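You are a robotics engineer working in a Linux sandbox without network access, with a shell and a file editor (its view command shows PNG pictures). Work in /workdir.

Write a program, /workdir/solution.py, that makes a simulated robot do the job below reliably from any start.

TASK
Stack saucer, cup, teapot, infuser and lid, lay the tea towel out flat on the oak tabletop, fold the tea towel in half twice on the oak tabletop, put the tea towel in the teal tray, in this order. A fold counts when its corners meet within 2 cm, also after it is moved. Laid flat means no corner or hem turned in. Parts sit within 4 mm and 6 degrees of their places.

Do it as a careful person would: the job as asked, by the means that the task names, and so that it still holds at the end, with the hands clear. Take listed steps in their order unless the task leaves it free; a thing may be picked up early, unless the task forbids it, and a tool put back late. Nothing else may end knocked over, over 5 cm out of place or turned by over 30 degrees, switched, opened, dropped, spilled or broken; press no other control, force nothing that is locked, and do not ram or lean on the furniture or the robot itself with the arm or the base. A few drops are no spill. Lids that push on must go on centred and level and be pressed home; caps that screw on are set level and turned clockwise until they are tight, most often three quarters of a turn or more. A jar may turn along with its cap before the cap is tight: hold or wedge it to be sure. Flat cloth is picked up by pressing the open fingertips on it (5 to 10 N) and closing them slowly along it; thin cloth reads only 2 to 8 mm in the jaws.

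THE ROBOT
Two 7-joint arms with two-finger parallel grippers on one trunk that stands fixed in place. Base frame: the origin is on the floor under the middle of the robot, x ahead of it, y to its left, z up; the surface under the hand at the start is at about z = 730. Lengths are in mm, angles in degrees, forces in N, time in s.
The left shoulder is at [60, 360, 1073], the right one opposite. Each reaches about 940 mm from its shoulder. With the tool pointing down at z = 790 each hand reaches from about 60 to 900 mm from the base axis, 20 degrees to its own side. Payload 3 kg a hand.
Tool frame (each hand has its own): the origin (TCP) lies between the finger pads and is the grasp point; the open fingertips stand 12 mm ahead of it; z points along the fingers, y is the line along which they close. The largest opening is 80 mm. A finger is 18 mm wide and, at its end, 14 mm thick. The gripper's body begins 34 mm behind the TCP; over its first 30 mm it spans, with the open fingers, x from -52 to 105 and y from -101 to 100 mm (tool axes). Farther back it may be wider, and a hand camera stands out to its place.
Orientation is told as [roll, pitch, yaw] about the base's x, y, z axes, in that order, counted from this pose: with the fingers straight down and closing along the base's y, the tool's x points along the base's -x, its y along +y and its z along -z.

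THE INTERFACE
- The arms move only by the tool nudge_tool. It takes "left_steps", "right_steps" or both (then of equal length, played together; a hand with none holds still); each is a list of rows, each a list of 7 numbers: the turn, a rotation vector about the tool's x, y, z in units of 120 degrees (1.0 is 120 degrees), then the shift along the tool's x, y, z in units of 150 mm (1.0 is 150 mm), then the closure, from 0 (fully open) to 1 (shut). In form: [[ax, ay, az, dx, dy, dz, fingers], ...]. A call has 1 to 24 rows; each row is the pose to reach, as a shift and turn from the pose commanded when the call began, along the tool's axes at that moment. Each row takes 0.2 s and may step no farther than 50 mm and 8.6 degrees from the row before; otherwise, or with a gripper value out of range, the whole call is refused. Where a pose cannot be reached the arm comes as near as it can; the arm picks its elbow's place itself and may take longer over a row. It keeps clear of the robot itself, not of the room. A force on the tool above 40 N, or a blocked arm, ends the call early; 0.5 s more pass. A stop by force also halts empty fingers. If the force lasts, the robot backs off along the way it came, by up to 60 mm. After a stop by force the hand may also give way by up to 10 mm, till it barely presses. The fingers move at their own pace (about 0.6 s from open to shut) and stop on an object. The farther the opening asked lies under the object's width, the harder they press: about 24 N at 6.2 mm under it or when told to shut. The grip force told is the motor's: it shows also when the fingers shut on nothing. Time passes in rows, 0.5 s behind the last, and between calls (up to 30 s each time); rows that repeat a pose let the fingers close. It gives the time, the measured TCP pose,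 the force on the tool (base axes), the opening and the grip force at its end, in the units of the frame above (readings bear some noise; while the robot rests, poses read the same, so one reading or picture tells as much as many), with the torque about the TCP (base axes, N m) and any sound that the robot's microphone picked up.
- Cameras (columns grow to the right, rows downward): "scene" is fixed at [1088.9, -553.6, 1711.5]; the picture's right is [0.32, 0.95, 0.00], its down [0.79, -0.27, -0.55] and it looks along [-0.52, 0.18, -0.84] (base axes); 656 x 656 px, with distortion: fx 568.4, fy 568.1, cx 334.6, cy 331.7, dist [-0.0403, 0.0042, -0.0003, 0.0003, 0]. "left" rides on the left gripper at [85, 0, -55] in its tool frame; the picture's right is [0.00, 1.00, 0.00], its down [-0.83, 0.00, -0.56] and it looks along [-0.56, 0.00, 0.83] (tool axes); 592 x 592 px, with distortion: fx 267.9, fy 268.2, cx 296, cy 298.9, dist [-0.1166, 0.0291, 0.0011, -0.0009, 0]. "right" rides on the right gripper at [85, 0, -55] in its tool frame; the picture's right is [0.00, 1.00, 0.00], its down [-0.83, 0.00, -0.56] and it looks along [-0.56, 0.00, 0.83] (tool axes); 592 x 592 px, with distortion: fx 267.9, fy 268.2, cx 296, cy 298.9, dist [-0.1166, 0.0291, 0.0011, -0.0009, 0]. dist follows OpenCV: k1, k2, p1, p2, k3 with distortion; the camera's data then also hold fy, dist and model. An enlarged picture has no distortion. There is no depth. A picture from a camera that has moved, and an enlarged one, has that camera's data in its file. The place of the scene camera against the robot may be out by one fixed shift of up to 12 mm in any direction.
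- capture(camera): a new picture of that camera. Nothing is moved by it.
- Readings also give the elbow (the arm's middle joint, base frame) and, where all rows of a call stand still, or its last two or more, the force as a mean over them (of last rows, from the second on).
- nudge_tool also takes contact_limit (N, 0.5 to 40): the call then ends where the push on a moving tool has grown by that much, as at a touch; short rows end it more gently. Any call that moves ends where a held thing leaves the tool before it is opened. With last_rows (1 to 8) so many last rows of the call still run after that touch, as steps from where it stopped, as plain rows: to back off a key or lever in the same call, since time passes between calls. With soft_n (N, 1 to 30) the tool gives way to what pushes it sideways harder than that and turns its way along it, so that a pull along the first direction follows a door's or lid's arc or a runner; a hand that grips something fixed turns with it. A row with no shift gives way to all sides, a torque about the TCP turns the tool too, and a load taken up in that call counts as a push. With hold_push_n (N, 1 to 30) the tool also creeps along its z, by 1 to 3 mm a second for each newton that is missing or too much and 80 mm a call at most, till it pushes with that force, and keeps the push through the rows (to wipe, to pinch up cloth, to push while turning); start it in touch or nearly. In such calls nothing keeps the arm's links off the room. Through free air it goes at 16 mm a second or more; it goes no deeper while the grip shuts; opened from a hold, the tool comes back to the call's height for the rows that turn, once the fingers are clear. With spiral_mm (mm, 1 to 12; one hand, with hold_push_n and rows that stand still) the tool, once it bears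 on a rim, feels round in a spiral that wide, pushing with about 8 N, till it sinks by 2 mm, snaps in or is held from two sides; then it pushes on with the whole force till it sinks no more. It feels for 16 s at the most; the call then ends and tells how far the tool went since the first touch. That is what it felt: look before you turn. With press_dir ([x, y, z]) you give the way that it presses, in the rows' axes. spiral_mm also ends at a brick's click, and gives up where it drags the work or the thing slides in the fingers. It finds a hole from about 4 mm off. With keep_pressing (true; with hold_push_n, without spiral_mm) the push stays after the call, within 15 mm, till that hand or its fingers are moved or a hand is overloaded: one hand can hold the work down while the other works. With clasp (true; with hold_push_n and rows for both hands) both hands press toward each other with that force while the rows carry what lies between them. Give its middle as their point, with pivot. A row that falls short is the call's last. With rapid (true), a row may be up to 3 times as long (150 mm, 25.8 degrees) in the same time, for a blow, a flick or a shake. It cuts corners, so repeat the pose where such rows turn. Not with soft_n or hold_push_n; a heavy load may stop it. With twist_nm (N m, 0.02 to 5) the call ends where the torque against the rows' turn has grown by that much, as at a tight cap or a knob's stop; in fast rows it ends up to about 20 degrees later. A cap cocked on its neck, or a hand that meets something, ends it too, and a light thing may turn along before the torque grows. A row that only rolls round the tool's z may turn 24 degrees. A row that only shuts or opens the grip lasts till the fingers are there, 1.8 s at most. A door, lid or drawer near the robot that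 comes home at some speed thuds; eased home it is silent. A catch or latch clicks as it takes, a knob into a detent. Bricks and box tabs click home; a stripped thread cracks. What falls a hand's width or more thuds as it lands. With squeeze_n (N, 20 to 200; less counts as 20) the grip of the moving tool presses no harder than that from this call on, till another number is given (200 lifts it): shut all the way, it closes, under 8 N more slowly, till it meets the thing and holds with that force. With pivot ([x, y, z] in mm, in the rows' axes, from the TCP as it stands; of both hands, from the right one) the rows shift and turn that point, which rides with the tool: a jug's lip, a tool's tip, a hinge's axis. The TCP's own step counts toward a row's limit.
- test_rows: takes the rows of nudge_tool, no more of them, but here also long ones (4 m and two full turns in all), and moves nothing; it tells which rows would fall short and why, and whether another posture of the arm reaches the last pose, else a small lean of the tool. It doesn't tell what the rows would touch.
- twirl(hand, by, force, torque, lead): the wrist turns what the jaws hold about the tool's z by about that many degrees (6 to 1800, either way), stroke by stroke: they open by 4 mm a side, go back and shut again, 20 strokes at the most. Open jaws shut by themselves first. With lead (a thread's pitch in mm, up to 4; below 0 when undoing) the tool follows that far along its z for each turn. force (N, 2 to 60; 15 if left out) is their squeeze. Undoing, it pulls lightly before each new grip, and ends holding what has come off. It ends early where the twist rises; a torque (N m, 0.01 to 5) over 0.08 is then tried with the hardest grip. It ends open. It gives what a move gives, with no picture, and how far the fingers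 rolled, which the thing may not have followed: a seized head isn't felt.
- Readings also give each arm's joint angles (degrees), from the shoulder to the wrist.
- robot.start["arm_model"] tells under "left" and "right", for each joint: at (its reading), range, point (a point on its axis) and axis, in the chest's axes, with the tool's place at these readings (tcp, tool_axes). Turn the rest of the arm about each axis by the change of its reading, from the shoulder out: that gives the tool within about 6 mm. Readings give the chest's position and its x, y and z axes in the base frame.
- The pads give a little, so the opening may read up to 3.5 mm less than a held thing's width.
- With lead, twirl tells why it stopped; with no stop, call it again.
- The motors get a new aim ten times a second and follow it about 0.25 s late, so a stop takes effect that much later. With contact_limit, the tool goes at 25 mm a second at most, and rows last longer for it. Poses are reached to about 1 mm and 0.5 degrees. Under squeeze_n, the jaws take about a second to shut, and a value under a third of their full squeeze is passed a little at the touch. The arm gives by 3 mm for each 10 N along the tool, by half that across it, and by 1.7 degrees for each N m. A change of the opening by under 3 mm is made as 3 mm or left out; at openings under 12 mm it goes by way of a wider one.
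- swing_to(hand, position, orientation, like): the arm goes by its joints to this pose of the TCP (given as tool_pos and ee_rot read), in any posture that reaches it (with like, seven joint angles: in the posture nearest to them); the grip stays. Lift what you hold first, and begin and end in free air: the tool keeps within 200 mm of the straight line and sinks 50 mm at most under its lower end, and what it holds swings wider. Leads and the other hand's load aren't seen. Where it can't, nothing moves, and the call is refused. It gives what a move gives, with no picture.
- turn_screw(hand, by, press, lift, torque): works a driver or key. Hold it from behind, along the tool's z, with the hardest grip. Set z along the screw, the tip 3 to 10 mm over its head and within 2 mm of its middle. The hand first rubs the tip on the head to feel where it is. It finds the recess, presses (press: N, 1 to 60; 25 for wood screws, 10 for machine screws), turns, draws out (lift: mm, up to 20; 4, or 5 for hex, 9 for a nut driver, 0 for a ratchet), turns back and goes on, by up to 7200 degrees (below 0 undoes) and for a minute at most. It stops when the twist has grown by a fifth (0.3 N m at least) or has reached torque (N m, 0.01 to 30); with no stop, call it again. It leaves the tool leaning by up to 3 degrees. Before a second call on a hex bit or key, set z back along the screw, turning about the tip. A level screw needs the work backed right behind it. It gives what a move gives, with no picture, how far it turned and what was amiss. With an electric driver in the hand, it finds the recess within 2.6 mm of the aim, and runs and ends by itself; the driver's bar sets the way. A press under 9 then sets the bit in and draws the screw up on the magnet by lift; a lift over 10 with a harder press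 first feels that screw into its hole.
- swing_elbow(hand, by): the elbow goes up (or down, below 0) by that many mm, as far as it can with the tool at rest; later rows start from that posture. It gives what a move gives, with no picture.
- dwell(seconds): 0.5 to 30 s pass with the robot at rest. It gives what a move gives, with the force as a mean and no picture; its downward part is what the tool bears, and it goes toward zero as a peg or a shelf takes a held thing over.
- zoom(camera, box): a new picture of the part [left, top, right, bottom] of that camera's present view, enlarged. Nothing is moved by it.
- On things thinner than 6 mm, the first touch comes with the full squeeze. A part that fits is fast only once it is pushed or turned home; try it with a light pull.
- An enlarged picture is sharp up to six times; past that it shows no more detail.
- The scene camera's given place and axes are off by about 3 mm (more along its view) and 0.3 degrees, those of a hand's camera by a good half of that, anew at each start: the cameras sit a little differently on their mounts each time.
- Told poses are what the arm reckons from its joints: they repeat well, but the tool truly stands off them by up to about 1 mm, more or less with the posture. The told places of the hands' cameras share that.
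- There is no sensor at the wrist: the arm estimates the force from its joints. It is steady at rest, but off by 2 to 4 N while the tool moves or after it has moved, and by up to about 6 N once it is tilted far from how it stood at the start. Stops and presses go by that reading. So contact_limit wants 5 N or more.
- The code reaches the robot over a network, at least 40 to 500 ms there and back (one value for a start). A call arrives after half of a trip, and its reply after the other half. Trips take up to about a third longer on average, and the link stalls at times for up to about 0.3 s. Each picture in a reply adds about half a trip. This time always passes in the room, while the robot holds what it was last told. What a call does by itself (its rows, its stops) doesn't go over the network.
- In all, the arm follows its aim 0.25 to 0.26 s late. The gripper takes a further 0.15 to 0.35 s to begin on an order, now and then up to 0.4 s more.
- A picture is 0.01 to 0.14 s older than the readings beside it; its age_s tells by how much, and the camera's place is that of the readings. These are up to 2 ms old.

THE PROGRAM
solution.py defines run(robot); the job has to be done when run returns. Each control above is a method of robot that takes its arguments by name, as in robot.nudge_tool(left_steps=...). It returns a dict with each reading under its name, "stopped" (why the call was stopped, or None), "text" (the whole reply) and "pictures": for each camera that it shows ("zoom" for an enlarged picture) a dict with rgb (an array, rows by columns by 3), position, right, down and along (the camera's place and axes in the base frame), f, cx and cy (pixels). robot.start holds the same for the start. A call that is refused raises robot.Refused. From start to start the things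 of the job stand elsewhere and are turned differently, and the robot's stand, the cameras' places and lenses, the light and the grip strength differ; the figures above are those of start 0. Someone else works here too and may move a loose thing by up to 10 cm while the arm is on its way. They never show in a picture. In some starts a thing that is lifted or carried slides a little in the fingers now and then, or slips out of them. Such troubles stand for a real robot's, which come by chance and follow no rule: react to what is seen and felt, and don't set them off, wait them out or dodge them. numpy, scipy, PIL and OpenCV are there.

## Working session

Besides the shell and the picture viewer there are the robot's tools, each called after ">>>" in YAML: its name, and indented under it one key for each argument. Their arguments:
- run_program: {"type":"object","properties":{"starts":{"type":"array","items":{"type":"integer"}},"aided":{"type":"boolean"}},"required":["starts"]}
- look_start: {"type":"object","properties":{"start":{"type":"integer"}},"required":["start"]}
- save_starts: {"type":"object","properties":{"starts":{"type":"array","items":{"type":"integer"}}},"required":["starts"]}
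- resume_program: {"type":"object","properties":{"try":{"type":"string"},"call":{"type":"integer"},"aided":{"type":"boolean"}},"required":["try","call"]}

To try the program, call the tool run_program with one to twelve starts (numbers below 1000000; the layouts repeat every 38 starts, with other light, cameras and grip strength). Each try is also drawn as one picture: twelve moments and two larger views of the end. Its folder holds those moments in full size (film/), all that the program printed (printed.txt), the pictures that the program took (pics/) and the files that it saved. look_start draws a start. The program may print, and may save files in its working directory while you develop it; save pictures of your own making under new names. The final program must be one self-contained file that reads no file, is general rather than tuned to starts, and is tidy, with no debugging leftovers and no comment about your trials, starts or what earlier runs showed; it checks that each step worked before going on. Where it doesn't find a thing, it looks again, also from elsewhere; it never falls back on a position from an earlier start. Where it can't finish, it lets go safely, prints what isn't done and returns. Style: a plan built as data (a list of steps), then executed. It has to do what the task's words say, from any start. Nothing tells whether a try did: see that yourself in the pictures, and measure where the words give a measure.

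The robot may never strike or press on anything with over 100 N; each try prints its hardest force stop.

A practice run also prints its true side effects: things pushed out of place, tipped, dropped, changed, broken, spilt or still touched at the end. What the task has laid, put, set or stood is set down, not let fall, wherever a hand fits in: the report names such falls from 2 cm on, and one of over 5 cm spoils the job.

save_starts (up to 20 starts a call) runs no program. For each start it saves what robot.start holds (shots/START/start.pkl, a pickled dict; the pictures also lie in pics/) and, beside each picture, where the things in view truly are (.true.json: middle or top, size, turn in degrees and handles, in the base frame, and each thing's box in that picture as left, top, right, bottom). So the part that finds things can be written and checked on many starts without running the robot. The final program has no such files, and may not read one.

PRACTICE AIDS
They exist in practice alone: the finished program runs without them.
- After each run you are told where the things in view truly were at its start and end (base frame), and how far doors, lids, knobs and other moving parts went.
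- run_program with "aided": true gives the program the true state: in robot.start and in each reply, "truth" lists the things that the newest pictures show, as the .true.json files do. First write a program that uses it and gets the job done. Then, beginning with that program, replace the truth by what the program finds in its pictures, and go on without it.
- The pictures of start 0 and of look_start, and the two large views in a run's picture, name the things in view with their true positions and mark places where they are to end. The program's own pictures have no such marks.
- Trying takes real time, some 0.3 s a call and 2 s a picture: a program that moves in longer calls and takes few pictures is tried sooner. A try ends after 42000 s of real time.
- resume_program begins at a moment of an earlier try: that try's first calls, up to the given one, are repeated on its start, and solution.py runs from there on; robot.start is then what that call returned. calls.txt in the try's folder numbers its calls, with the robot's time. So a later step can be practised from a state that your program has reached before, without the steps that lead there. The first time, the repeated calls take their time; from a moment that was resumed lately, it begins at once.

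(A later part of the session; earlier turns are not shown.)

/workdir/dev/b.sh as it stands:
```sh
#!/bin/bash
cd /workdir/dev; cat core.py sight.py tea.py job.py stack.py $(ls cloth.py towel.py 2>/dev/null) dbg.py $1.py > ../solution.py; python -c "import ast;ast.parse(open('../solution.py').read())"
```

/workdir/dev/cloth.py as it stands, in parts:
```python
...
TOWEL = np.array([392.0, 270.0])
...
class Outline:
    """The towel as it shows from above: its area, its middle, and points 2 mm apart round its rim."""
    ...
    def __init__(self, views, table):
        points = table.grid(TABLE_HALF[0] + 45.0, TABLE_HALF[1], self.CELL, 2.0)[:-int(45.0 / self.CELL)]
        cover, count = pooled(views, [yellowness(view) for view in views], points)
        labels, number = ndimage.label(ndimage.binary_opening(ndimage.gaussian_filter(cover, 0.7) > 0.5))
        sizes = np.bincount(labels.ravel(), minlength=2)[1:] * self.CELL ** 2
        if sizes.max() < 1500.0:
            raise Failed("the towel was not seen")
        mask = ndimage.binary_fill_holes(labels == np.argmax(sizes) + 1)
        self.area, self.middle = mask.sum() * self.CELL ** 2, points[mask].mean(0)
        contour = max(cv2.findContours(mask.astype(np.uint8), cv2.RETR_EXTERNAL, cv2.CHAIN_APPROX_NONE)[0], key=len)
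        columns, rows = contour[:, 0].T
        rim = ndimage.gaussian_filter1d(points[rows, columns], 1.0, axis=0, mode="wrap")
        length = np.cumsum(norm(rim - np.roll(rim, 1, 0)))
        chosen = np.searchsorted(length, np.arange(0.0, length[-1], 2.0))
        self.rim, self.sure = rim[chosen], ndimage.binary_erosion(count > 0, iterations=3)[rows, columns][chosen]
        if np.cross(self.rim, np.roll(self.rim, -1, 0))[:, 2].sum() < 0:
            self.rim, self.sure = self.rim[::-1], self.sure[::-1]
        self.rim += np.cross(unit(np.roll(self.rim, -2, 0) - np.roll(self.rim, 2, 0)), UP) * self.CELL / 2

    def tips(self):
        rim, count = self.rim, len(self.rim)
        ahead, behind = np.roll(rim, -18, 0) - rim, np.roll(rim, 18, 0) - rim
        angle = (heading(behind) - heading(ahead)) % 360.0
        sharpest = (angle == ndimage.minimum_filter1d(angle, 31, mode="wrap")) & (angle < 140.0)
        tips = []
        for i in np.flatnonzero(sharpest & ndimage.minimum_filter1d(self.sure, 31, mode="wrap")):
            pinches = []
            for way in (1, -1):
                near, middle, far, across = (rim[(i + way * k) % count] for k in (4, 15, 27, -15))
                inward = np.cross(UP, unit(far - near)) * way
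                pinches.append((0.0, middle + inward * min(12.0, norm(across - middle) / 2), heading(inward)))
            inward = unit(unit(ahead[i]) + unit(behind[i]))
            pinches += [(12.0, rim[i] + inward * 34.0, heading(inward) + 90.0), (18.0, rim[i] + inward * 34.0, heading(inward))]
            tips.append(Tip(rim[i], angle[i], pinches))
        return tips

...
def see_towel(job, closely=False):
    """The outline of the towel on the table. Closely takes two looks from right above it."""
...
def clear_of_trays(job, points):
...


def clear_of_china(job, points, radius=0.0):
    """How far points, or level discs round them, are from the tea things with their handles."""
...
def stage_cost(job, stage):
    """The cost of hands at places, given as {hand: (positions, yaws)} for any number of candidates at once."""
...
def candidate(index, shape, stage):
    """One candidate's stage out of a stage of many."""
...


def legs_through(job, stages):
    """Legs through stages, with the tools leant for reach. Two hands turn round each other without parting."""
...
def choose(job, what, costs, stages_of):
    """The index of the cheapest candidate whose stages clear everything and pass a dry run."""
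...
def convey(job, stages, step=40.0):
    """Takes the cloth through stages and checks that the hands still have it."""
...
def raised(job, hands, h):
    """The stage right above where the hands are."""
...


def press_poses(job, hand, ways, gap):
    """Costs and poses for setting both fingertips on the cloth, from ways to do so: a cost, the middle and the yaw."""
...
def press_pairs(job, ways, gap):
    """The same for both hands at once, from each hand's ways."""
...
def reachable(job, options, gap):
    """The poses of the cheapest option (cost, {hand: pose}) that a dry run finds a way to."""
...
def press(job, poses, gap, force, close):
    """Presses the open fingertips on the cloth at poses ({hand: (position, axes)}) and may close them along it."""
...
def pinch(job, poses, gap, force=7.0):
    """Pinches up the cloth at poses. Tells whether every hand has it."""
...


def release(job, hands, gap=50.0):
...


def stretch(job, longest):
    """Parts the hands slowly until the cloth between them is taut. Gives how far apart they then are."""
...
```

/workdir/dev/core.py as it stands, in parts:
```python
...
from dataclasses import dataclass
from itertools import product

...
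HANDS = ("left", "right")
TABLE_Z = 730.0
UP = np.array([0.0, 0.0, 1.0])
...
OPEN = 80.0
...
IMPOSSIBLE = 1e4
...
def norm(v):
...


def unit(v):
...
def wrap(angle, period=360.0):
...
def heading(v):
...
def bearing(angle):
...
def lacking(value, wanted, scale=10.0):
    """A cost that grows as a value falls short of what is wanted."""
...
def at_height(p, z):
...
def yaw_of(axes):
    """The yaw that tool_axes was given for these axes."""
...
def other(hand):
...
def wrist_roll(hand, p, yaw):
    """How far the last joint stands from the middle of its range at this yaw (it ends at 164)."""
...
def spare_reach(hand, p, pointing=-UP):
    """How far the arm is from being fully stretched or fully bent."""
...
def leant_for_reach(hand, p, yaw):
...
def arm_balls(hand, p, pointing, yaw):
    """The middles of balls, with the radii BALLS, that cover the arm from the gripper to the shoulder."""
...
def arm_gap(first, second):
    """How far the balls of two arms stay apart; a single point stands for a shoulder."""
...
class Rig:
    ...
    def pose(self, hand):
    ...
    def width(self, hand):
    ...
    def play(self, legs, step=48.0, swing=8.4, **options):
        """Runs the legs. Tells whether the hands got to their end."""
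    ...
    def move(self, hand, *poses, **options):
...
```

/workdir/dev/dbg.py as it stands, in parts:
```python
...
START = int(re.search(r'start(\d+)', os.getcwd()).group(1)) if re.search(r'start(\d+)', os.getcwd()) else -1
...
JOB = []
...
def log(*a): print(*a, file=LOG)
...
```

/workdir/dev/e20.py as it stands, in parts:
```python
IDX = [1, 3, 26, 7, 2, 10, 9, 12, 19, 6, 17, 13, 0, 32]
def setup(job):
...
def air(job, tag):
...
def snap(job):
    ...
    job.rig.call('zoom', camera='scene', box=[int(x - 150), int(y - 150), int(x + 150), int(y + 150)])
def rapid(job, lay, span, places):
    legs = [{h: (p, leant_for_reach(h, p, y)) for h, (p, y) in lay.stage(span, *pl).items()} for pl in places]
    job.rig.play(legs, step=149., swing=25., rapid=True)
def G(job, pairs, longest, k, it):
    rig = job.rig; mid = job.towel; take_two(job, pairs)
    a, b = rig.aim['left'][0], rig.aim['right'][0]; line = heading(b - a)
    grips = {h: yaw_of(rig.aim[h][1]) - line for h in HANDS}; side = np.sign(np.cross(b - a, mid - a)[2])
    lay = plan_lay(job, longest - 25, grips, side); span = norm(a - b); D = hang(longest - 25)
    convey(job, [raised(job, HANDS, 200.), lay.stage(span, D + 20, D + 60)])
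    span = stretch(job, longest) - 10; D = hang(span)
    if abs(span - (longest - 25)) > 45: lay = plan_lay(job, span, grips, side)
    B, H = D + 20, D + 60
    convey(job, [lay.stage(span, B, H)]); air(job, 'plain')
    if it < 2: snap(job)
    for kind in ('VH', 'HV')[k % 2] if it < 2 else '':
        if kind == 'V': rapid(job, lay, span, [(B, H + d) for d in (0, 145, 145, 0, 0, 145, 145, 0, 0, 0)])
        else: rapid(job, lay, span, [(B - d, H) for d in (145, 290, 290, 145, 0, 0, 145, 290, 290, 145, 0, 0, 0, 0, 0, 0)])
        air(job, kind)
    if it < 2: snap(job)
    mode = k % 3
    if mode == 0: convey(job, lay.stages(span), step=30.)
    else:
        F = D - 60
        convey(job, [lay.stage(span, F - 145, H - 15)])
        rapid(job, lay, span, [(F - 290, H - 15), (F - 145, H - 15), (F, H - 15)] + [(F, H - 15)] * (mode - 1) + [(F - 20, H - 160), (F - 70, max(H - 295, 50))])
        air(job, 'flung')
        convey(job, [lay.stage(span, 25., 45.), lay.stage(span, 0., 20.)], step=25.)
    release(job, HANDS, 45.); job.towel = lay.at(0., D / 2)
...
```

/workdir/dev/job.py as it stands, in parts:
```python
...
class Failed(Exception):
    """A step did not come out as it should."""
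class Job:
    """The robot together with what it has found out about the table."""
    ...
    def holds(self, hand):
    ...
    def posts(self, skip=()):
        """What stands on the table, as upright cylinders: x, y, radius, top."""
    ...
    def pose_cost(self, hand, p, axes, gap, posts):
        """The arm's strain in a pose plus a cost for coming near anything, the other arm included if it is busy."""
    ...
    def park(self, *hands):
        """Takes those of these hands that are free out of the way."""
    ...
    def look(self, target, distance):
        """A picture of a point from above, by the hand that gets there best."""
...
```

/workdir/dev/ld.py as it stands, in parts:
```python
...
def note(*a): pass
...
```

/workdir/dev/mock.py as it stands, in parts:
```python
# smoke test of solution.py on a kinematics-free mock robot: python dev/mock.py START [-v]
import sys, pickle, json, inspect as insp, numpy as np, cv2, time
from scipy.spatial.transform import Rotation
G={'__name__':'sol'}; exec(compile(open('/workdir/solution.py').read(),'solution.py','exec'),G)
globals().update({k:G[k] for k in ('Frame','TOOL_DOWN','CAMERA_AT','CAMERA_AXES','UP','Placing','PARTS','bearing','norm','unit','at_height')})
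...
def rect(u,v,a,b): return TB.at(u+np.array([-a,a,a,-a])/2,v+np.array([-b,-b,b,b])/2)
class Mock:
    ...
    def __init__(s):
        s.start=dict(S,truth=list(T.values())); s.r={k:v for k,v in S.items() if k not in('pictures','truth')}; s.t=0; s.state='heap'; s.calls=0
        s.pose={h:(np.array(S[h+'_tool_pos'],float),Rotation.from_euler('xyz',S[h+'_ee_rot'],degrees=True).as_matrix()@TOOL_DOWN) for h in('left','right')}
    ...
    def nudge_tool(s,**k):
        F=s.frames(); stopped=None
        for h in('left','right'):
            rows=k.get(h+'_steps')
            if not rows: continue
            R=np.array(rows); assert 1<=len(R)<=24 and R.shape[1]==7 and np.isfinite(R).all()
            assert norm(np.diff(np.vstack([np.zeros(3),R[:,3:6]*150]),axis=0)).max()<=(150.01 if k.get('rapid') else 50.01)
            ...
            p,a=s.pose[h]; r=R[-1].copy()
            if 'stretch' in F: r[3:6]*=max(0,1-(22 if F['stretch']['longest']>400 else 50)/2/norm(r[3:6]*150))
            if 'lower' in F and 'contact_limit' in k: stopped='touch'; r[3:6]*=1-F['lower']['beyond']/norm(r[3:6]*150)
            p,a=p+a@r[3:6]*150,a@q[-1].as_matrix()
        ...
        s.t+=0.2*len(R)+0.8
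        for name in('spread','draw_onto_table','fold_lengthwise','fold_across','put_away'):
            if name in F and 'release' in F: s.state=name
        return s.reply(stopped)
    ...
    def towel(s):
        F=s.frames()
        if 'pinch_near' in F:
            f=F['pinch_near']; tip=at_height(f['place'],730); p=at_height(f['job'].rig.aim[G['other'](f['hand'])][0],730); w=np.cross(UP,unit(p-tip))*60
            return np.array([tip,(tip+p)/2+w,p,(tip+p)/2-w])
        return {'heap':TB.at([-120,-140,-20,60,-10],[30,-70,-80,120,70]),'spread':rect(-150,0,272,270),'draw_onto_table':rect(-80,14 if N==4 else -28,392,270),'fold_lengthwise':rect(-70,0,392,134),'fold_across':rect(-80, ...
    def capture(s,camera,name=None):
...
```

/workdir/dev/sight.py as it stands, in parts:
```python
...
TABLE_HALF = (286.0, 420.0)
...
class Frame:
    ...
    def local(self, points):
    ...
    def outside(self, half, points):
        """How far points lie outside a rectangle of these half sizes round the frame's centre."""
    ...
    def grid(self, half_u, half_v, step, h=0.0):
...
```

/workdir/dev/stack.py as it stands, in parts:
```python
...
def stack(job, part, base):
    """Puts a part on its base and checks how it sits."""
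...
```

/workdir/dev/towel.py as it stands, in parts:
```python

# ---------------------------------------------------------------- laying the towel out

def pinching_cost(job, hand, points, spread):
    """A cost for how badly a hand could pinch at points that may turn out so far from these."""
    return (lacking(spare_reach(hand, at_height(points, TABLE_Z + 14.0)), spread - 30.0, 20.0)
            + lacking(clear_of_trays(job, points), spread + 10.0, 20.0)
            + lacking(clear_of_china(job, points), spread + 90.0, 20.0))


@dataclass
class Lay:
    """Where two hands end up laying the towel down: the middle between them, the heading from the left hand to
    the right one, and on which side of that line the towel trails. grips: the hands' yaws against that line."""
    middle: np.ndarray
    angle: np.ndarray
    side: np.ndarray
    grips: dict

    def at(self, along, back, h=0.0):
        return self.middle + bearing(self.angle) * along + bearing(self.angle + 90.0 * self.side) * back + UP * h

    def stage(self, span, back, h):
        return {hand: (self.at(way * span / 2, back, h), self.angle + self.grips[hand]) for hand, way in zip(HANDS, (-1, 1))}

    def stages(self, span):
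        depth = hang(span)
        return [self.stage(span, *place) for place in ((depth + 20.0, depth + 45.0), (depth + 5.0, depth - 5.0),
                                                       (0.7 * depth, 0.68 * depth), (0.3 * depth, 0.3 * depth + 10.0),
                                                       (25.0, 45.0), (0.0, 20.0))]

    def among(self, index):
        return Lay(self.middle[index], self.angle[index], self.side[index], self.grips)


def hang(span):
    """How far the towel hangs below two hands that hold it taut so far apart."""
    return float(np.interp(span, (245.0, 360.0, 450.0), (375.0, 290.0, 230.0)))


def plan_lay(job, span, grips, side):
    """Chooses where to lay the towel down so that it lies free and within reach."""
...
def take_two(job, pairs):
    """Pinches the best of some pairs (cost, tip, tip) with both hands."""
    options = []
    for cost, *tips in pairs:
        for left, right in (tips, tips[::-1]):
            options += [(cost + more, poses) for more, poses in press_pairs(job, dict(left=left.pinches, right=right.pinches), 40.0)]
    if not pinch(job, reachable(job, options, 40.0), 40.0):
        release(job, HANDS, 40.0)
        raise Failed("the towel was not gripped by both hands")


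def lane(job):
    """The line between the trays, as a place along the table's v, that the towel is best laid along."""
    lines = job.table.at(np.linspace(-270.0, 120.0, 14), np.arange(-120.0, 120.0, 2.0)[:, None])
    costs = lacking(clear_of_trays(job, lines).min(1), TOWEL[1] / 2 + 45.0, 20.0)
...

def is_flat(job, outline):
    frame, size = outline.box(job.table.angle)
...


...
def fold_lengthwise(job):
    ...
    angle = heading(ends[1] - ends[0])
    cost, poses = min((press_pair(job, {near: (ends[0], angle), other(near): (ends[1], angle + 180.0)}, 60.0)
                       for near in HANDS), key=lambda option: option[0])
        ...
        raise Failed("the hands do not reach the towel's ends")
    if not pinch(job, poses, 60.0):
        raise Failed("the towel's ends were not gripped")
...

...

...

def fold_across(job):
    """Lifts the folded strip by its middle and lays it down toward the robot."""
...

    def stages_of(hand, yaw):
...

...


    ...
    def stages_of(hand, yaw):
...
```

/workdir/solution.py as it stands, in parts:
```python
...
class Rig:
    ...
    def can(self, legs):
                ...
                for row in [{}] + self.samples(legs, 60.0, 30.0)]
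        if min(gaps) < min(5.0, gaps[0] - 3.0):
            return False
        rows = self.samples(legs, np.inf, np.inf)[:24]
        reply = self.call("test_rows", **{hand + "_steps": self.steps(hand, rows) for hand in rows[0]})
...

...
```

```bash
cd /workdir; python - <<'E'
s=open('old/towel2.py').read()
a=s.index('def is_flat')
new='''

# ---------------------------------------------------------------- laying the towel out

SHORT_SPAN = 295.0
CROWN = ((290.0, 290.0), (280.0, 238.0), (160.0, 185.0), (0.0, 105.0))
SPREAD = ((405.0, 425.0), (400.0, 392.0), (280.0, 320.0), (125.0, 170.0), (50.0, 100.0), (15.0, 50.0), (0.0, 28.0))


def pinching_cost(job, hand, points, spread):
    """A cost for how badly a hand could pinch at points that may turn out so far from these."""
    return (lacking(spare_reach(hand, at_height(points, TABLE_Z + 14.0)), spread)
            + lacking(clear_of_trays(job, points), spread + 30.0)
            + lacking(-job.table.outside(TABLE_HALF, points), spread + 10.0)
            + lacking(clear_of_china(job, points), spread + 70.0))


class Lays:
    """Ways for both hands to lay the towel down, moving square to the line between them with the cloth trailing.

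    Each has the middle between the hands at its end, the heading from the left hand to the right one, and each
    hand's yaw against that line.
    """

    def __init__(self, *fields):
        self.fields = np.broadcast_arrays(*fields)
        self.x, self.y, self.angle, self.side, *self.grips = self.fields

    def __getitem__(self, index):
        return Lays(*(field[index] for field in self.fields))

    def at(self, along, back, h=0.0):
        middle = np.stack([self.x, self.y, np.full_like(self.x, TABLE_Z + h)], -1)
        return middle + bearing(self.angle) * along + bearing(self.angle + 90.0 * self.side) * back

    def stages(self, span, path):
        return [{hand: (self.at(way * span / 2, back, h), self.angle + grip)
                 for hand, way, grip in zip(HANDS, (-1, 1), self.grips)} for back, h in path]


def lays_over(job, us, vs, angles, side):
    u, v, angle = (x.ravel() for x in np.meshgrid(us, vs, angles))
    return Lays(*job.table.at(u, v).T[:2], job.table.angle + angle, side, 0.0, 0.0)


def best_lay(job, what, lays, costs, span, path):
    """Chooses among lays with their costs, and with yaws that twist the cloth in the fingers little."""
    aim = job.rig.aim
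    line = heading(aim["right"][0] - aim["left"][0])
    reach = sum(lacking(spare_reach(hand, p), -60.0, 20.0)
                for stage in lays.stages(span, path[::3]) for hand, (p, _) in stage.items())
    best = np.argsort(costs + reach)[:120, None, None]
    twists = np.meshgrid(*[np.arange(-90.0, 91.0, 30.0)] * 2)
    lays = Lays(*lays[best].fields[:4], *(yaw_of(aim[hand][1]) - line + twist for hand, twist in zip(HANDS, twists)))
    stages = lays.stages(span, path)
    costs = costs[best] + sum((twist / 20.0) ** 2 for twist in twists) + sum(stage_cost(job, x) for x in stages) / 3
    for hand in HANDS:
        roll = wrist_roll(hand, *stages[0][hand]) - wrist_roll(hand, aim[hand][0], yaw_of(aim[hand][1]))
        costs += IMPOSSIBLE * (np.abs(roll) > 190.0)
    lift = raised(job, HANDS, 200.0)
    return lays[choose(job, what, costs, lambda index: [lift] + lays[index].stages(span, path))]


def hang_taut(job, lay, path, longest):
    """Lifts the towel to the start of a path and pulls it taut. Gives how far apart the hands then are."""
    span = norm(job.rig.aim["left"][0] - job.rig.aim["right"][0])
    convey(job, [raised(job, HANDS, 200.0)] + lay.stages(np.clip(span - 15.0, 205.0, longest - 70.0), path[:1]))
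    return stretch(job, longest)


def across_line(pinches, line):
    """Ways to pinch, with a cost where the pleat would not run along a line."""
    return [(cost + 12.0 * np.sin(np.radians(yaw - heading(line))) ** 2, point, yaw) for cost, point, yaw in pinches]


def take_two(job, pairs):
    """Pinches the best of some pairs (cost, tip, tip) with both hands. Tells whether they got to one."""
    options = []
    for cost, *tips in pairs:
        for order in (tips, tips[::-1]):
            line = order[1].point - order[0].point
            ways = {hand: across_line(tip.pinches, line) for hand, tip in zip(HANDS, order)}
            turned = lacking(110.0, abs(wrap(heading(line) - job.table.angle + 90.0)), 2.0)
            options += [(cost + more + turned, poses) for more, poses in press_pairs(job, ways, 40.0)]
    try:
        poses = reachable(job, [option for option in options if option[0] < 300.0], 40.0)
    except Failed:
        return False
    if not pinch(job, poses, 40.0):
        raise Failed("the towel was not gripped by both hands")
    return True


def shift_tip(job, outline, tips):
    """Draws one of two tips to where both hands can take the pair."""
    places = job.table.grid(260.0, 170.0, 20.0).reshape(-1, 3)
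    options = []
    for (moved, staying), taker, hand in product((tips, tips[::-1]), HANDS, HANDS):
        apart, yaw = norm(places - staying.point), heading(places - staying.point)
        turned = np.abs(wrap(yaw + 180.0 * (taker == "left") - job.table.angle + 90.0))
        costs = pinching_cost(job, taker, places, 15.0) + pinching_cost(job, other(taker), staying.point, 0.0)
        costs += pinching_cost(job, hand, places, 0.0) + lacking(100.0, turned, 2.0)
        costs += lacking(apart, 270.0) + lacking(370.0, apart) + norm(places - moved.point) / 50.0
        costs += lacking(arm_gap(arm_balls(taker, places + UP * 14.0, -UP, yaw),
                                 arm_balls(other(taker), staying.point + UP * 14.0, -UP, yaw)), 70.0)
        place = places[np.argmin(costs)]
        swing = np.clip(wrap(heading(place - outline.middle) - heading(moved.point - outline.middle)), -90.0, 90.0)
        for cost, poses in press_poses(job, hand, moved.pinches, 40.0):
            p, axes = poses[hand]
            stages = [{hand: (at_height(q, TABLE_Z + h), yaw_of(axes) + turned)}
                      for q, h, turned in ((p, 70.0, 0.0), (place, 70.0, swing), (place, 22.0, swing))]
            options.append((costs.min() + cost + sum(stage_cost(job, stage) for stage in stages), poses, stages))
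    poses = reachable(job, options, 40.0)
    if not pinch(job, poses, 40.0):
        raise Failed("the towel was not gripped")
    stages = next(stages for _, some, stages in options if some is poses)
    note('shift', [job.table.local(list(stage.values())[0][0]) for stage in stages])
    convey(job, stages, step=30.0)
    release(job, list(poses))


def lay_crown(job):
    """Pulls two far-apart tips taut and trails the corners that hang between them on the table.

    Gives the hand that is to let go, and where the corner next to the other hand should lie.
    """
    def taking_costs(lays):
        costs = []
        for hand, way in zip(HANDS, (1, -1)):
            corner = lays.at(way * 80.0, 150.0)
            keeper = lays.stages(430.0, CROWN)[-1][other(hand)]
            costs.append(pinching_cost(job, hand, corner, 45.0) + 4.0 * job.rig.width(other(hand))
                         + lacking(-job.table.outside(TABLE_HALF, lays.at(way * 80.0, 250.0)), 10.0)
                         + stage_cost(job, {hand: (corner + UP * 14.0, lays.angle), other(hand): keeper}) / 2)
        return np.array(costs)

    lays = lays_over(job, np.arange(-130.0, 161.0, 24.0), np.arange(-160.0, 61.0, 20.0), np.arange(-150.0, -29.0, 15.0), -1.0)
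    costs = taking_costs(lays).min(0) + np.abs(wrap(lays.angle - job.table.angle + 90.0)) / 10.0
    for (back, h), along in product(CROWN, np.linspace(-230.0, 230.0, 9)):
        hem = lays.at(along, back, h - min(h, 222.0, 380.0 - 1.45 * abs(along)))
        costs += lacking(clear_of_china(job, hem), 35.0, 6.0)
    lay = best_lay(job, "hang the towel by its diagonal", lays, costs, 440.0, CROWN)
    span = hang_taut(job, lay, CROWN, 475.0) - 8.0
    shake(job, lay, span, CROWN)
    convey(job, lay.stages(span, CROWN), step=30.0)
    index = np.argmin(taking_costs(lay))
    return HANDS[index], lay.at((1, -1)[index] * 80.0, 150.0)


def take_next_corner(job, hand, place):
    """Lets a hand go and pinches with it the corner that lies near a place."""
    held = at_height(job.rig.aim[other(hand)][0], TABLE_Z)
    for _ in range(2):
        release(job, [hand])
        tips = Outline([job.look(place, 340.0)], job.table).tips()
        note('tips', job.table.local(place), [(job.table.local(tip.point)[:2].astype(int), int(tip.angle)) for tip in tips], 'towel')
        ways = [(cost + norm(tip.point - place) / 4.0 + abs(tip.angle - 90.0) / 4.0, point, yaw)
                for tip in tips if 130.0 < norm(tip.point - held) < 300.0 and norm(tip.point - place) < 150.0
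                for cost, point, yaw in across_line(tip.pinches, tip.point - held)]
        if pinch(job, reachable(job, press_poses(job, hand, ways, 40.0), 40.0), 40.0):
            return
    raise Failed("the towel's next corner was not gripped")


def lane(job):
    """The line between the trays, as a place along the table's v, that the towel is best laid along."""
    lines = job.table.at(np.linspace(-270.0, 120.0, 14), np.arange(-120.0, 120.0, 2.0)[:, None])
    costs = lacking(clear_of_trays(job, lines).min(1), TOWEL[1] / 2 + 45.0, 20.0)
    costs += lacking(clear_of_trays(job, lines).min(1), TOWEL[1] / 2 + 10.0, 1.0)
    reach = [lacking(spare_reach(hand, lines[:, end] + UP * 14.0), 5.0, 6.0) for hand in HANDS for end in (1, -2)]
    return job.table.local(lines[np.argmin(costs + np.minimum(reach[0] + reach[3], reach[1] + reach[2])), 0])[1]


def spread(job):
    """Draws the towel by the two held corners onto the table, till they are past its near edge."""
    middle = lane(job)
    lays = lays_over(job, np.arange(-380.0, -279.0, 12.5), middle + np.arange(-60.0, 16.0, 15.0), -90.0, 1.0)
    u, v, _ = job.table.local(lays.at(0.0, 0.0)).T
    costs = (u - u.min()) / 3.0 + np.abs(v - middle) / 3.0
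    costs += lacking(clear_of_trays(job, job.table.at(-100.0, v)), TOWEL[1] / 2 + 10.0, 3.0)
    lay = best_lay(job, "spread the towel", lays, costs, 235.0, SPREAD)
    span = hang_taut(job, lay, SPREAD, SHORT_SPAN + 10.0)
    if span > SHORT_SPAN:
        raise Failed("the hands did not have a short edge of the towel")
    shake(job, lay, span - 6.0, SPREAD)
    convey(job, lay.stages(span - 6.0, SPREAD), step=30.0)
    job.towel = lay.at(0.0, 230.0)


def draw_onto_table(job):
    """Lets the held corners drop over the table's edge and draws the towel back up by its far end."""
    goal = job.table.at(TOWEL[0] - TABLE_HALF[0] - 8.0, lane(job))
    hand = min(HANDS, key=lambda hand: -min(spare_reach(hand, p + UP * 14.0) for p in (goal, goal - job.table.u * 100.0)))
    release(job, [hand])
    outline = see_towel(job)
    u, v, _ = job.table.local(outline.rim).T
    if u.max() < -170.0:
        raise Failed("too little of the towel lay on the table")
    far = u > u.max() - 90.0
    middle = (v[far].min() + v[far].max()) / 2
    point = job.table.at(np.median(u[far & (np.abs(v - middle) < 50.0)]) - 20.0, middle)
    options = []
    for cost, poses in press_poses(job, hand, [(0.0, goal, job.table.angle)], OPEN):
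        p, axes = poses[hand]
        start = at_height(point, p[2])
        options.append((cost + job.pose_cost(hand, start, axes, OPEN, job.posts()), {hand: (start, axes)}))
    poses = reachable(job, options, OPEN)
    press(job, poses, OPEN, 4.0, False)
    release(job, [other(hand)])
    job.park(other(hand))
    job.rig.move(hand, (job.rig.aim[hand][0] + goal - point,), (), step=12.0, hold_push_n=4.0,
                 press_dir=[float(x) for x in -poses[hand][1][2]])
    release(job, [hand], OPEN)
    job.towel = goal - job.table.u * 180.0


def set_down_cloth(job):
    """Opens the hands, after laying whatever cloth they hold on the free part of the table."""
    holders = sorted((hand for hand in HANDS if job.holds(hand)), key=lambda hand: spare_reach(hand, job.table.at(-100.0, 0.0, 50.0)))
    release(job, [hand for hand in HANDS if hand not in holders[-1:] and job.rig.gap[hand] < OPEN], OPEN)
    for hand in holders[-1:]:
        job.park(other(hand))
        ends = job.table.grid(200.0, 120.0, 20.0)[:, :, None]
        yaws = yaw_of(job.rig.aim[hand][1]) + np.array([0.0, -60.0, 60.0])
        stages = [{hand: (ends + job.table.u * u + UP * h, yaws)} for u, h in ((160.0, 470.0), (150.0, 330.0), (0.0, 35.0))]
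        costs = sum(stage_cost(job, stage) for stage in stages) + norm(ends - job.table.at(-150.0, -20.0)) / 5.0
        costs += lacking(clear_of_china(job, ends), 130.0) + lacking(-job.table.outside(TABLE_HALF, ends), 80.0)
        lift = raised(job, [hand], 300.0)
        index = choose(job, "set the towel down", costs, lambda i: [lift] + [candidate(i, costs.shape, x) for x in stages])
        job.rig.play(legs_through(job, [lift] + [candidate(index, costs.shape, stage) for stage in stages]), step=35.0)
        job.towel = at_height(job.rig.aim[hand][0], TABLE_Z) + job.table.u * 80.0
        release(job, [hand], OPEN)


def near_corners(job, outline):
    """Pairs of tips, with costs, that could be the corners at the near end of a towel that lies mostly open."""
    pairs = []
    for a, b in combinations(outline.tips(), 2):
        (along, across, _), depth = np.abs(job.table.local(a.point) - job.table.local(b.point)), (outline.middle - (a.point + b.point) / 2) @ job.table.u
        if outline.area > 0.5 * TOWEL.prod() and 150.0 < across < 300.0 and along < 0.6 * across and depth > 90.0:
            pairs.append(((abs(across - TOWEL[1]) + abs(a.angle - 90.0) + abs(b.angle - 90.0) + 2 * abs(depth - 196.0)) / 3.0, a, b))
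    return sorted(pairs, key=lambda pair: pair[0])[:2]


def far_tips(outline):
    """The pairs of tips, with costs, that lie farthest apart."""
    pairs = sorted(((norm(a.point - b.point), a, b) for a, b in combinations(outline.tips(), 2)), key=lambda pair: -pair[0])
    if not pairs:
        raise Failed("the towel shows no tips")
    return [(2.0 * (pairs[0][0] - apart), a, b) for apart, a, b in pairs[:2] if apart > 0.85 * pairs[0][0]]


def open_out(job, outline):
    """One round of getting a short edge into the hands and spreading the towel by it."""
    if not take_two(job, near_corners(job, outline)):
        pairs = far_tips(outline)
        if not take_two(job, pairs):
            return shift_tip(job, outline, pairs[0][1:])
        take_next_corner(job, *lay_crown(job))
    spread(job)
    draw_onto_table(job)


'''
rest=s[a:]
b=rest.index('    cost, poses = min((press_pair'); c=rest.index('    if not pinch(job, poses, 60.0)')
rest=rest[:b]+'''    poses = reachable(job, [option for near in HANDS for option in press_pairs(
        job, {near: [(0.0, ends[0], angle)], other(near): [(0.0, ends[1], angle)]}, 60.0)], 60.0)
'''+rest[c:]
b=rest.index('    options = []\n    for hand in HANDS:\n        cost, p, axes = press_pose'); c=rest.index('def fold_across')
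rest=rest[:b]+'''    options = []
    for hand in HANDS:
        for cost, poses in press_poses(job, hand, [(0.0, point, yaw)], gap):
            options.append((cost + sum(stage_cost(job, x) for x in stages_of(hand, yaw_of(poses[hand][1]))), poses))
    poses = reachable(job, options, gap)
    if not pinch(job, poses, gap, 8.0):
        raise Failed("the towel was not gripped")
    (hand, (_, axes)), = poses.items()
    return hand, stages_of(hand, yaw_of(axes))


'''+rest[c:]
open('dev/towel.py','w').write(new+rest)
s=open('dev/core.py').read().replace('from itertools import product','from itertools import combinations, product'); open('dev/core.py','w').write(s)

s=open('dev/e20.py').read()
a=s.index('def rapid')
s=s[:a]+'''def rapid(job, lay, span, places):
    legs = [{h: (p, leant_for_reach(h, p, y)) for h, (p, y) in st.items()} for st in lay.stages(span, places)]
    job.rig.play(legs, step=149., swing=25., rapid=True)
NS = [0]
def shake(job, lay, span, path):
    k = IDX.index(START) if START in IDX else 1
    B, H = path[0]; convey(job, lay.stages(span - 4, path[:1])); air(job, 'plain'); NS[0] += 1
    if NS[0] > 3: return
    snap(job)
    if k % 3 == 2: return
    for kind in 'V' if path is CROWN else ('VH', 'HV')[k % 3]:
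        if kind == 'V': rapid(job, lay, span - 4, [(B, H + d) for d in (0, 145, 145, 0, 0, 145, 145, 0, 0, 0)])
        else: rapid(job, lay, span - 4, [(B - d, H) for d in (145, 290, 290, 145, 0, 0, 145, 290, 290, 145, 0, 0, 0, 0, 0, 0)])
        air(job, kind)
    snap(job)
def run(robot):
    job = Job(robot); JOB.append(job); setup(job); spreads = 0
    try:
        for it in range(6):
            o = see_towel(job); note('STATE', it, job.rig.reading['time_s'])
            if is_flat(job, o) or job.rig.reading['time_s'] > 290: break
            try: open_out(job, o)
            except Failed as e:
                note('FAILED', e); set_down_cloth(job)
    except Exception:
        import traceback; log(traceback.format_exc())
'''
open('dev/e20.py','w').write(s)

s=open('dev/mock.py').read()
a=s.index("        if 'pinch_near' in F:"); b=s.index("        return {'heap'")
s=s[:a]+'''        if 'take_next_corner' in F:
            f=F['take_next_corner']; tip=at_height(f['place'],730); p=at_height(f['held'],730); w=np.cross(UP,unit(p-tip))*np.sign(np.cross(p-tip,TB.u)[2])*150
            return np.array([tip,p,tip+w])
        if 'draw_onto_table' in F:
            f=F['draw_onto_table']; return rect(TB.local(f['job'].towel)[0]-60,TB.local(f['job'].towel)[1],392,270)
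        if s.state=='shift_tip': return np.array([TB.at(-140,-70),TB.at(-20,-80),TB.at(-60,20),at_height(s.dropped,730)+unit(at_height(s.dropped-TB.at(-70,-30),0))*25,TB.at(-130,0)])[[0,1,2,3,4]]
        if s.state=='draw_onto_table' and s.rounds==1: return np.array([TB.at(-276,-150),TB.at(60,-150),TB.at(116,-90),TB.at(116,120),TB.at(-276,120)])
'''+s[b:]
s=s.replace("for name in('spread','draw_onto_table',","if 'release' in F and F['release']['hands']: s.dropped=s.pose[F['release']['hands'][0]][0]\n        if 'spread' in F and 'stretch' in F: s.rounds+=1\n        for name in('shift_tip','spread','draw_onto_table',").replace("s.state='heap';","s.state='heap'; s.rounds=0;")
s=s.replace("(22 if F['stretch']['longest']>400 else 50)","(30 if F['stretch']['longest']>400 else 60)")
s=s.replace("TB.at([-120,-140,-20,60,-10],[30,-70,-80,120,70])","TB.at([-70,-105,-20,80,-10],[30,-75,-40,100,70])")
open('dev/mock.py','w').write(s)
E
dev/b.sh e20; cd /tmp; for n in 3 4; do python /workdir/dev/mock.py $n -v 2>&1 | grep -v '^#' | grep -vE 'convey|air|pinch' | sed 's/TRUE[^ ]* [0-9.]*//' | cut -c1-170 | head -40; done
```

```text
   >  outline(12% sure 1.00)
   > STATE 0 6.00
   > flat [-27.1, 11.9, 0.0] -26.13 [77.9, 179.1] [3.3, 40.5, 37.3, 13.0] 28.85 
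   > reach 0 51.32 ((l [52.2, 79.3] -34.76 0.08) (r [-81.1, -49.2] 46.23 0.08))
   > choose hang the towel by its  21.39 20.73 ((l [110.0, 180.0, 105.0] 11) (r [110.0, -260.0, 105.0] 92))
   > stretch 445.01 
   > tips [-40.0, -120.0, 0.0] (([108.0, -256.0] 42) ([61.0, -10.0] 58) ([-39.0, -120.0] 92)) 
   > reach 0 18.73 ((l [-11.1, -105.1] -42.48 10.00))
   > choose spread the towel 11.10 34.22 ((l [-380.0, 99.0, 28.0] -83) (r [-380.0, -135.0, 28.0] 81))
   > stretch 244.98 
   >  outline(82% sure 0.76)
   >  outline(78% sure 0.76)
   >  outline(76% sure 0.76)
   >  outline(75% sure 0.75)
   > reach 0 0.56 ((r [-59.8, -18.0] -180.00 0.08))
   >  outline(99% sure 1.00)
   > STATE 1 98.80
   > flat [-80.2, -15.0, 0.0] -0.36 [393.0, 271.5] [1.7, 3.2, 40.9, 1.7] 28.27 
   > reach 0 38.44 ((l [-250.9, 94.9] 44.83 0.08) (r [-244.5, -138.8] 90.00 0.08))
   > choose spread the towel 22.21 35.98 ((l [-367.0, 99.0, 28.0] 43) (r [-367.0, -135.0, 28.0] 88))
   > stretch 244.97 
   >  outline(85% sure 0.77)
   >  outline(80% sure 0.76)
   >  outline(78% sure 0.76)
   >  outline(76% sure 0.75)
   > reach 0 0.56 ((r [-55.2, -18.0] -180.00 0.08))
   >  outline(101% sure 1.00)
   > STATE 2 162.40
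   > flat [-80.2, -28.5, 0.0] -0.02 [393.0, 271.5] [2.0, 2.1, 2.1, 2.0] 0.82 
3 state draw_onto_table sim s 162 calls 87 cpu 9
   >  outline(12% sure 1.00)
   > STATE 0 7.20
   > flat [-26.6, 12.0, 0.0] -25.87 [77.7, 178.8] [2.4, 40.8, 36.9, 13.2] 28.80 
   > reach 0 4.63 ((r [-84.3, -48.6] -18.50 0.08))
   > shift ([-84.3, -48.6, 70.0] [-260.0, 40.0, 70.0] [-260.0, 40.0, 22.0])
   >  outline(11% sure 1.00)
   > STATE 1 23.60
   > flat [-147.8, -18.4, 0.0] -7.56 [267.3, 102.1] [95.6, 1.7, 7.1, 44.2] 50.61 
   > reach 10 65.48 ((l [-240.4, 39.1] -15.30 10.00) (r [-50.2, -65.4] 85.62 10.00))
   > choose hang the towel by its  26.54 20.51 ((l [5.0, 132.0, 105.0] -61) (r [118.0, -292.0, 105.0] 39))
   > choose hang the towel by its  28.03 19.39 ((l [29.0, 132.0, 105.0] -61) (r [142.0, -292.0, 105.0] 39))
   > choose hang the towel by its  28.38 20.97 ((l [14.0, 120.0, 105.0] -76) (r [14.0, -320.0, 105.0] 24))
   > choose hang the towel by its  28.79 20.51 ((l [5.0, 132.0, 105.0] -61) (r [118.0, -292.0, 105.0] 9))
   > choose hang the towel by its  29.16 19.36 ((l [5.0, 112.0, 105.0] -61) (r [118.0, -312.0, 105.0] 39))
   > choose hang the towel by its  29.65 25.76 ((l [29.0, 132.0, 105.0] -91) (r [142.0, -292.0, 105.0] 39))
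   > choose hang the towel by its  30.28 19.39 ((l [29.0, 132.0, 105.0] -61) (r [142.0, -292.0, 105.0] 9))
   > choose hang the towel by its  30.63 20.97 ((l [14.0, 120.0, 105.0] -76) (r [14.0, -320.0, 105.0] -5))
   > choose hang the towel by its  31.76 19.96 ((l [14.0, 120.0, 105.0] -46) (r [14.0, -320.0, 105.0] 24))
   > choose hang the towel by its  32.55 20.17 ((l [29.0, 152.0, 105.0] -61) (r [142.0, -272.0, 105.0] 9))
   > choose hang the towel by its  34.22 21.91 ((l [62.0, 160.0, 105.0] -76) (r [62.0, -280.0, 105.0] 54))
   > choose hang the towel by its  36.63 13.09 ((l [29.0, 152.0, 105.0] -31) (r [142.0, -272.0, 105.0] 69))
   > choose hang the towel by its  38.80 17.89 ((l [86.0, 180.0, 105.0] -76) (r [86.0, -260.0, 105.0] 54))
   > choose hang the towel by its  41.62 21.53 ((l [29.0, 152.0, 105.0] -91) (r [142.0, -272.0, 105.0] -20))
   > FAILED no way was found to hang the towel by its diagonal
   > choose set the towel down 2.00 65.79 ((r [-160.0, -20.0, 35.0] 85))
   >  outline(8% sure 1.00)
   > STATE 2 65.40
   > flat [-86.5, -32.5, 0.0] 2.71 [95.5, 84.4] [5.3, 8.4, 7.2, 13.4] 11.06 
   > reach 0 15.77 ((r [-106.4, -22.1] 50.04 0.08))
   > shift ([-106.4, -22.1, 70.0] [-260.0, 80.0, 70.0] [-260.0, 80.0, 22.0])
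   >  outline(13% sure 1.00)
   > STATE 3 81.80
   > flat [-126.0, -5.6, 0.0] 20.55 [153.3, 159.9] [48.4, 13.1, 3.2, 64.4] 72.63 
   > reach 0 45.67 ((l [-244.7, 76.0] -24.68 0.08) (r [-50.0, -66.3] 84.48 10.00))
   > choose hang the towel by its  26.22 20.91 ((l [5.0, 132.0, 105.0] -63) (r [118.0, -292.0, 105.0] 45))
   > stretch 444.99 
   > tips [-103.6, -41.5, 0.0] (([-103.0, -42.0] 94) ([22.0, -118.0] 58) ([5.0, 126.0] 43)) 
   > reach 0 17.38 ((r [-72.0, -49.0] 57.62 0.08))
   > choose spread the towel 21.76 19.37 ((l [-380.0, 131.0, 28.0] -100) (r [-380.0, -103.0, 28.0] 80))
   > stretch 245.02 
```

```bash
cd /workdir; python - <<'E'
s=open('dev/cloth.py').read()
s=s.replace("ndimage.binary_erosion(count > 0, iterations=3)","ndimage.binary_erosion(count > 0, iterations=3, border_value=1)")
s=s.replace('''                pinches.append((0.0, middle + inward * min(12.0, norm(across - middle) / 2), heading(inward)))
''','''                point = middle + inward * min(12.0, norm(across - middle) / 2)
                pinches += [(abs(skew) / 4.0, point, heading(inward) + skew) for skew in (0.0, -20.0, 20.0)]
''')
open('dev/cloth.py','w').write(s)
s=open('dev/towel.py').read()
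s=s.replace('''    release(job, [hand])
    outline = see_towel(job)
    u, v, _''','''    release(job, [hand])
    outline = Outline([job.look(job.towel, 400.0)], job.table)
    note('laid', outline, 'towel')
    u, v, _''')
open('dev/towel.py','w').write(s)
E
dev/b.sh e20; python - <<'E'
s=open('/workdir/solution.py').read()
s=s.replace("        if min(gaps) < min(5.0, gaps[0] - 3.0):\n","        if min(gaps) < min(5.0, gaps[0] - 3.0):\n            note('GAPS', np.array(gaps).astype(int))\n")
open('/workdir/solution.py','w').write(s)
E
cd /tmp; for n in 4 0; do python /workdir/dev/mock.py $n -v 2>&1 | grep -v '^#' | grep -vE 'convey|air|pinch' | sed 's/TRUE[^ ]* [0-9.]*//' | cut -c1-190 | head -24; done
```

```text
   >  outline(12% sure 1.00)
   > STATE 0 7.20
   > flat [-26.6, 12.0, 0.0] -25.87 [77.7, 178.8] [2.4, 40.8, 36.9, 13.2] 28.80 
   > reach 0 4.63 ((r [-84.3, -48.6] -18.50 0.08))
   > shift ([-84.3, -48.6, 70.0] [-260.0, 40.0, 70.0] [-260.0, 40.0, 22.0])
   >  outline(11% sure 1.00)
   > STATE 1 23.60
   > flat [-147.8, -18.4, 0.0] -7.56 [267.3, 102.1] [95.6, 1.7, 7.1, 44.2] 50.61 
   > GAPS [534.0, 549.0, 550.0, 550.0, 550.0, 550.0, 550.0, 550.0, 550.0, 539.0, 483.0, 429.0, 375.0, 323.0, 271.0, 220.0, 188.0, 162.0, 143.0, 114.0, 71.0, 28.0, -3.0, 11.0, 32.0, 32.0, 39.
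   > GAPS [534.0, 549.0, 550.0, 550.0, 550.0, 550.0, 550.0, 550.0, 550.0, 531.0, 478.0, 425.0, 374.0, 323.0, 272.0, 223.0, 189.0, 162.0, 144.0, 119.0, 79.0, 35.0, 0.0, 15.0, 36.0, 36.0, 41.0
   > GAPS [534.0, 549.0, 550.0, 550.0, 550.0, 550.0, 550.0, 550.0, 550.0, 532.0, 477.0, 423.0, 369.0, 317.0, 265.0, 215.0, 181.0, 153.0, 133.0, 114.0, 71.0, 28.0, -3.0, 11.0, 32.0, 32.0, 34.
   > GAPS [401.0, 443.0, 486.0, 526.0, 550.0, 550.0, 550.0, 550.0, 550.0, 550.0, 550.0, 550.0, 491.0, 434.0, 377.0, 321.0, 270.0, 217.0, 168.0, 127.0, 91.0, 39.0, 0.0, 15.0, 36.0, 36.0, 41.0
   > GAPS [401.0, 443.0, 487.0, 527.0, 550.0, 550.0, 550.0, 550.0, 550.0, 550.0, 550.0, 531.0, 469.0, 408.0, 347.0, 288.0, 239.0, 197.0, 164.0, 131.0, 85.0, 34.0, -3.0, 11.0, 32.0, 32.0, 37.
   > GAPS [401.0, 443.0, 486.0, 526.0, 550.0, 550.0, 550.0, 550.0, 550.0, 550.0, 550.0, 549.0, 486.0, 422.0, 360.0, 299.0, 244.0, 194.0, 154.0, 127.0, 91.0, 39.0, 0.0, 15.0, 36.0, 36.0, 40.0
   > GAPS [401.0, 443.0, 486.0, 526.0, 550.0, 550.0, 550.0, 550.0, 550.0, 550.0, 550.0, 550.0, 502.0, 446.0, 386.0, 327.0, 270.0, 217.0, 168.0, 127.0, 91.0, 39.0, 0.0, 15.0, 36.0, 36.0, 41.0
   > GAPS [401.0, 443.0, 486.0, 526.0, 550.0, 550.0, 550.0, 550.0, 550.0, 550.0, 550.0, 543.0, 480.0, 418.0, 357.0, 297.0, 246.0, 201.0, 166.0, 137.0, 93.0, 41.0, 1.0, 16.0, 36.0, 36.0, 36.0
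   > reach 22 61.75 ((l [-243.5, 40.2] -77.59 10.00) (r [-50.2, -65.4] 85.62 10.00))
   > choose hang the towel by its  26.40 18.84 ((l [5.0, 132.0, 105.0] -153) (r [118.0, -292.0, 105.0] 39))
   > GAPS [54.0, 33.0, 3.0, -7.0, -17.0, 3.0, 28.0, 57.0, 80.0, 98.0, 111.0, 119.0, 150.0, 172.0, 186.0, 202.0, 217.0, 233.0, 244.0]
   > choose hang the towel by its  27.38 21.85 ((l [14.0, 120.0, 105.0] -138) (r [14.0, -320.0, 105.0] 24))
   > GAPS [54.0, 33.0, 3.0, -7.0, -17.0, 9.0, 41.0, 64.0, 81.0, 86.0, 100.0, 115.0, 131.0, 142.0, 181.0, 213.0, 231.0, 244.0, 247.0, 254.0, 262.0]
   > choose hang the towel by its  27.54 19.72 ((l [29.0, 132.0, 105.0] -123) (r [142.0, -292.0, 105.0] 39))
   > GAPS [54.0, 33.0, 3.0, -7.0, -17.0, 3.0, 28.0, 57.0, 83.0, 103.0, 119.0, 131.0, 162.0, 178.0, 193.0, 210.0, 225.0, 241.0, 256.0]
   > choose hang the towel by its  28.65 18.84 ((l [5.0, 132.0, 105.0] -153) (r [118.0, -292.0, 105.0] 69))
   >  outline(12% sure 1.00)
   > STATE 0 7.00
   > flat [-26.6, 12.0, 0.0] -25.87 [77.7, 178.8] [2.4, 40.8, 36.9, 13.2] 28.80 
   > reach 0 26.41 ((r [-84.3, -48.6] -218.50 0.08))
   > shift ([-84.3, -48.6, 70.0] [-240.0, 100.0, 70.0] [-240.0, 100.0, 22.0])
   >  outline(13% sure 1.00)
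   > STATE 1 25.40
   > flat [-114.1, 8.9, 0.0] 19.69 [106.9, 188.5] [26.6, 5.9, 5.1, 70.4] 49.75 
   > GAPS [502.0, 526.0, 550.0, 550.0, 550.0, 550.0, 550.0, 550.0, 529.0, 500.0, 462.0, 425.0, 389.0, 353.0, 315.0, 272.0, 226.0, 175.0, 120.0, 68.0, 25.0, 0.0, 20.0, 43.0, 43.0, 43.0]
   > GAPS [502.0, 527.0, 550.0, 550.0, 550.0, 550.0, 550.0, 538.0, 505.0, 473.0, 439.0, 406.0, 374.0, 344.0, 305.0, 257.0, 213.0, 167.0, 116.0, 69.0, 25.0, 0.0, 20.0, 43.0, 43.0, 43.0]
   > GAPS [502.0, 526.0, 550.0, 550.0, 550.0, 550.0, 550.0, 547.0, 512.0, 480.0, 441.0, 404.0, 367.0, 331.0, 295.0, 254.0, 198.0, 147.0, 102.0, 59.0, 17.0, -3.0, 14.0, 39.0, 39.0, 39.0]
   > reach 3 46.11 ((l [-230.6, 95.4] -151.01 0.08) (r [-49.9, -66.7] -255.60 10.00))
   > choose hang the towel by its  23.96 22.00 ((l [29.0, 132.0, 105.0] 175) (r [142.0, -292.0, 105.0] 71))
   > stretch 445.01 
   > FAILED the hands did not get through with the towel
 raise Failed("the hands did not get through with the towel")
sol.Failed: the hands did not get through with the towel

During handling of the above exception, another exception occurred:

Traceback (most recent call last):
  File "solution.py", line 1799, in run
    note('FAILED', e); set_down_cloth(job)
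                       ~~~~~~~~~~~~~~^^^^^
```

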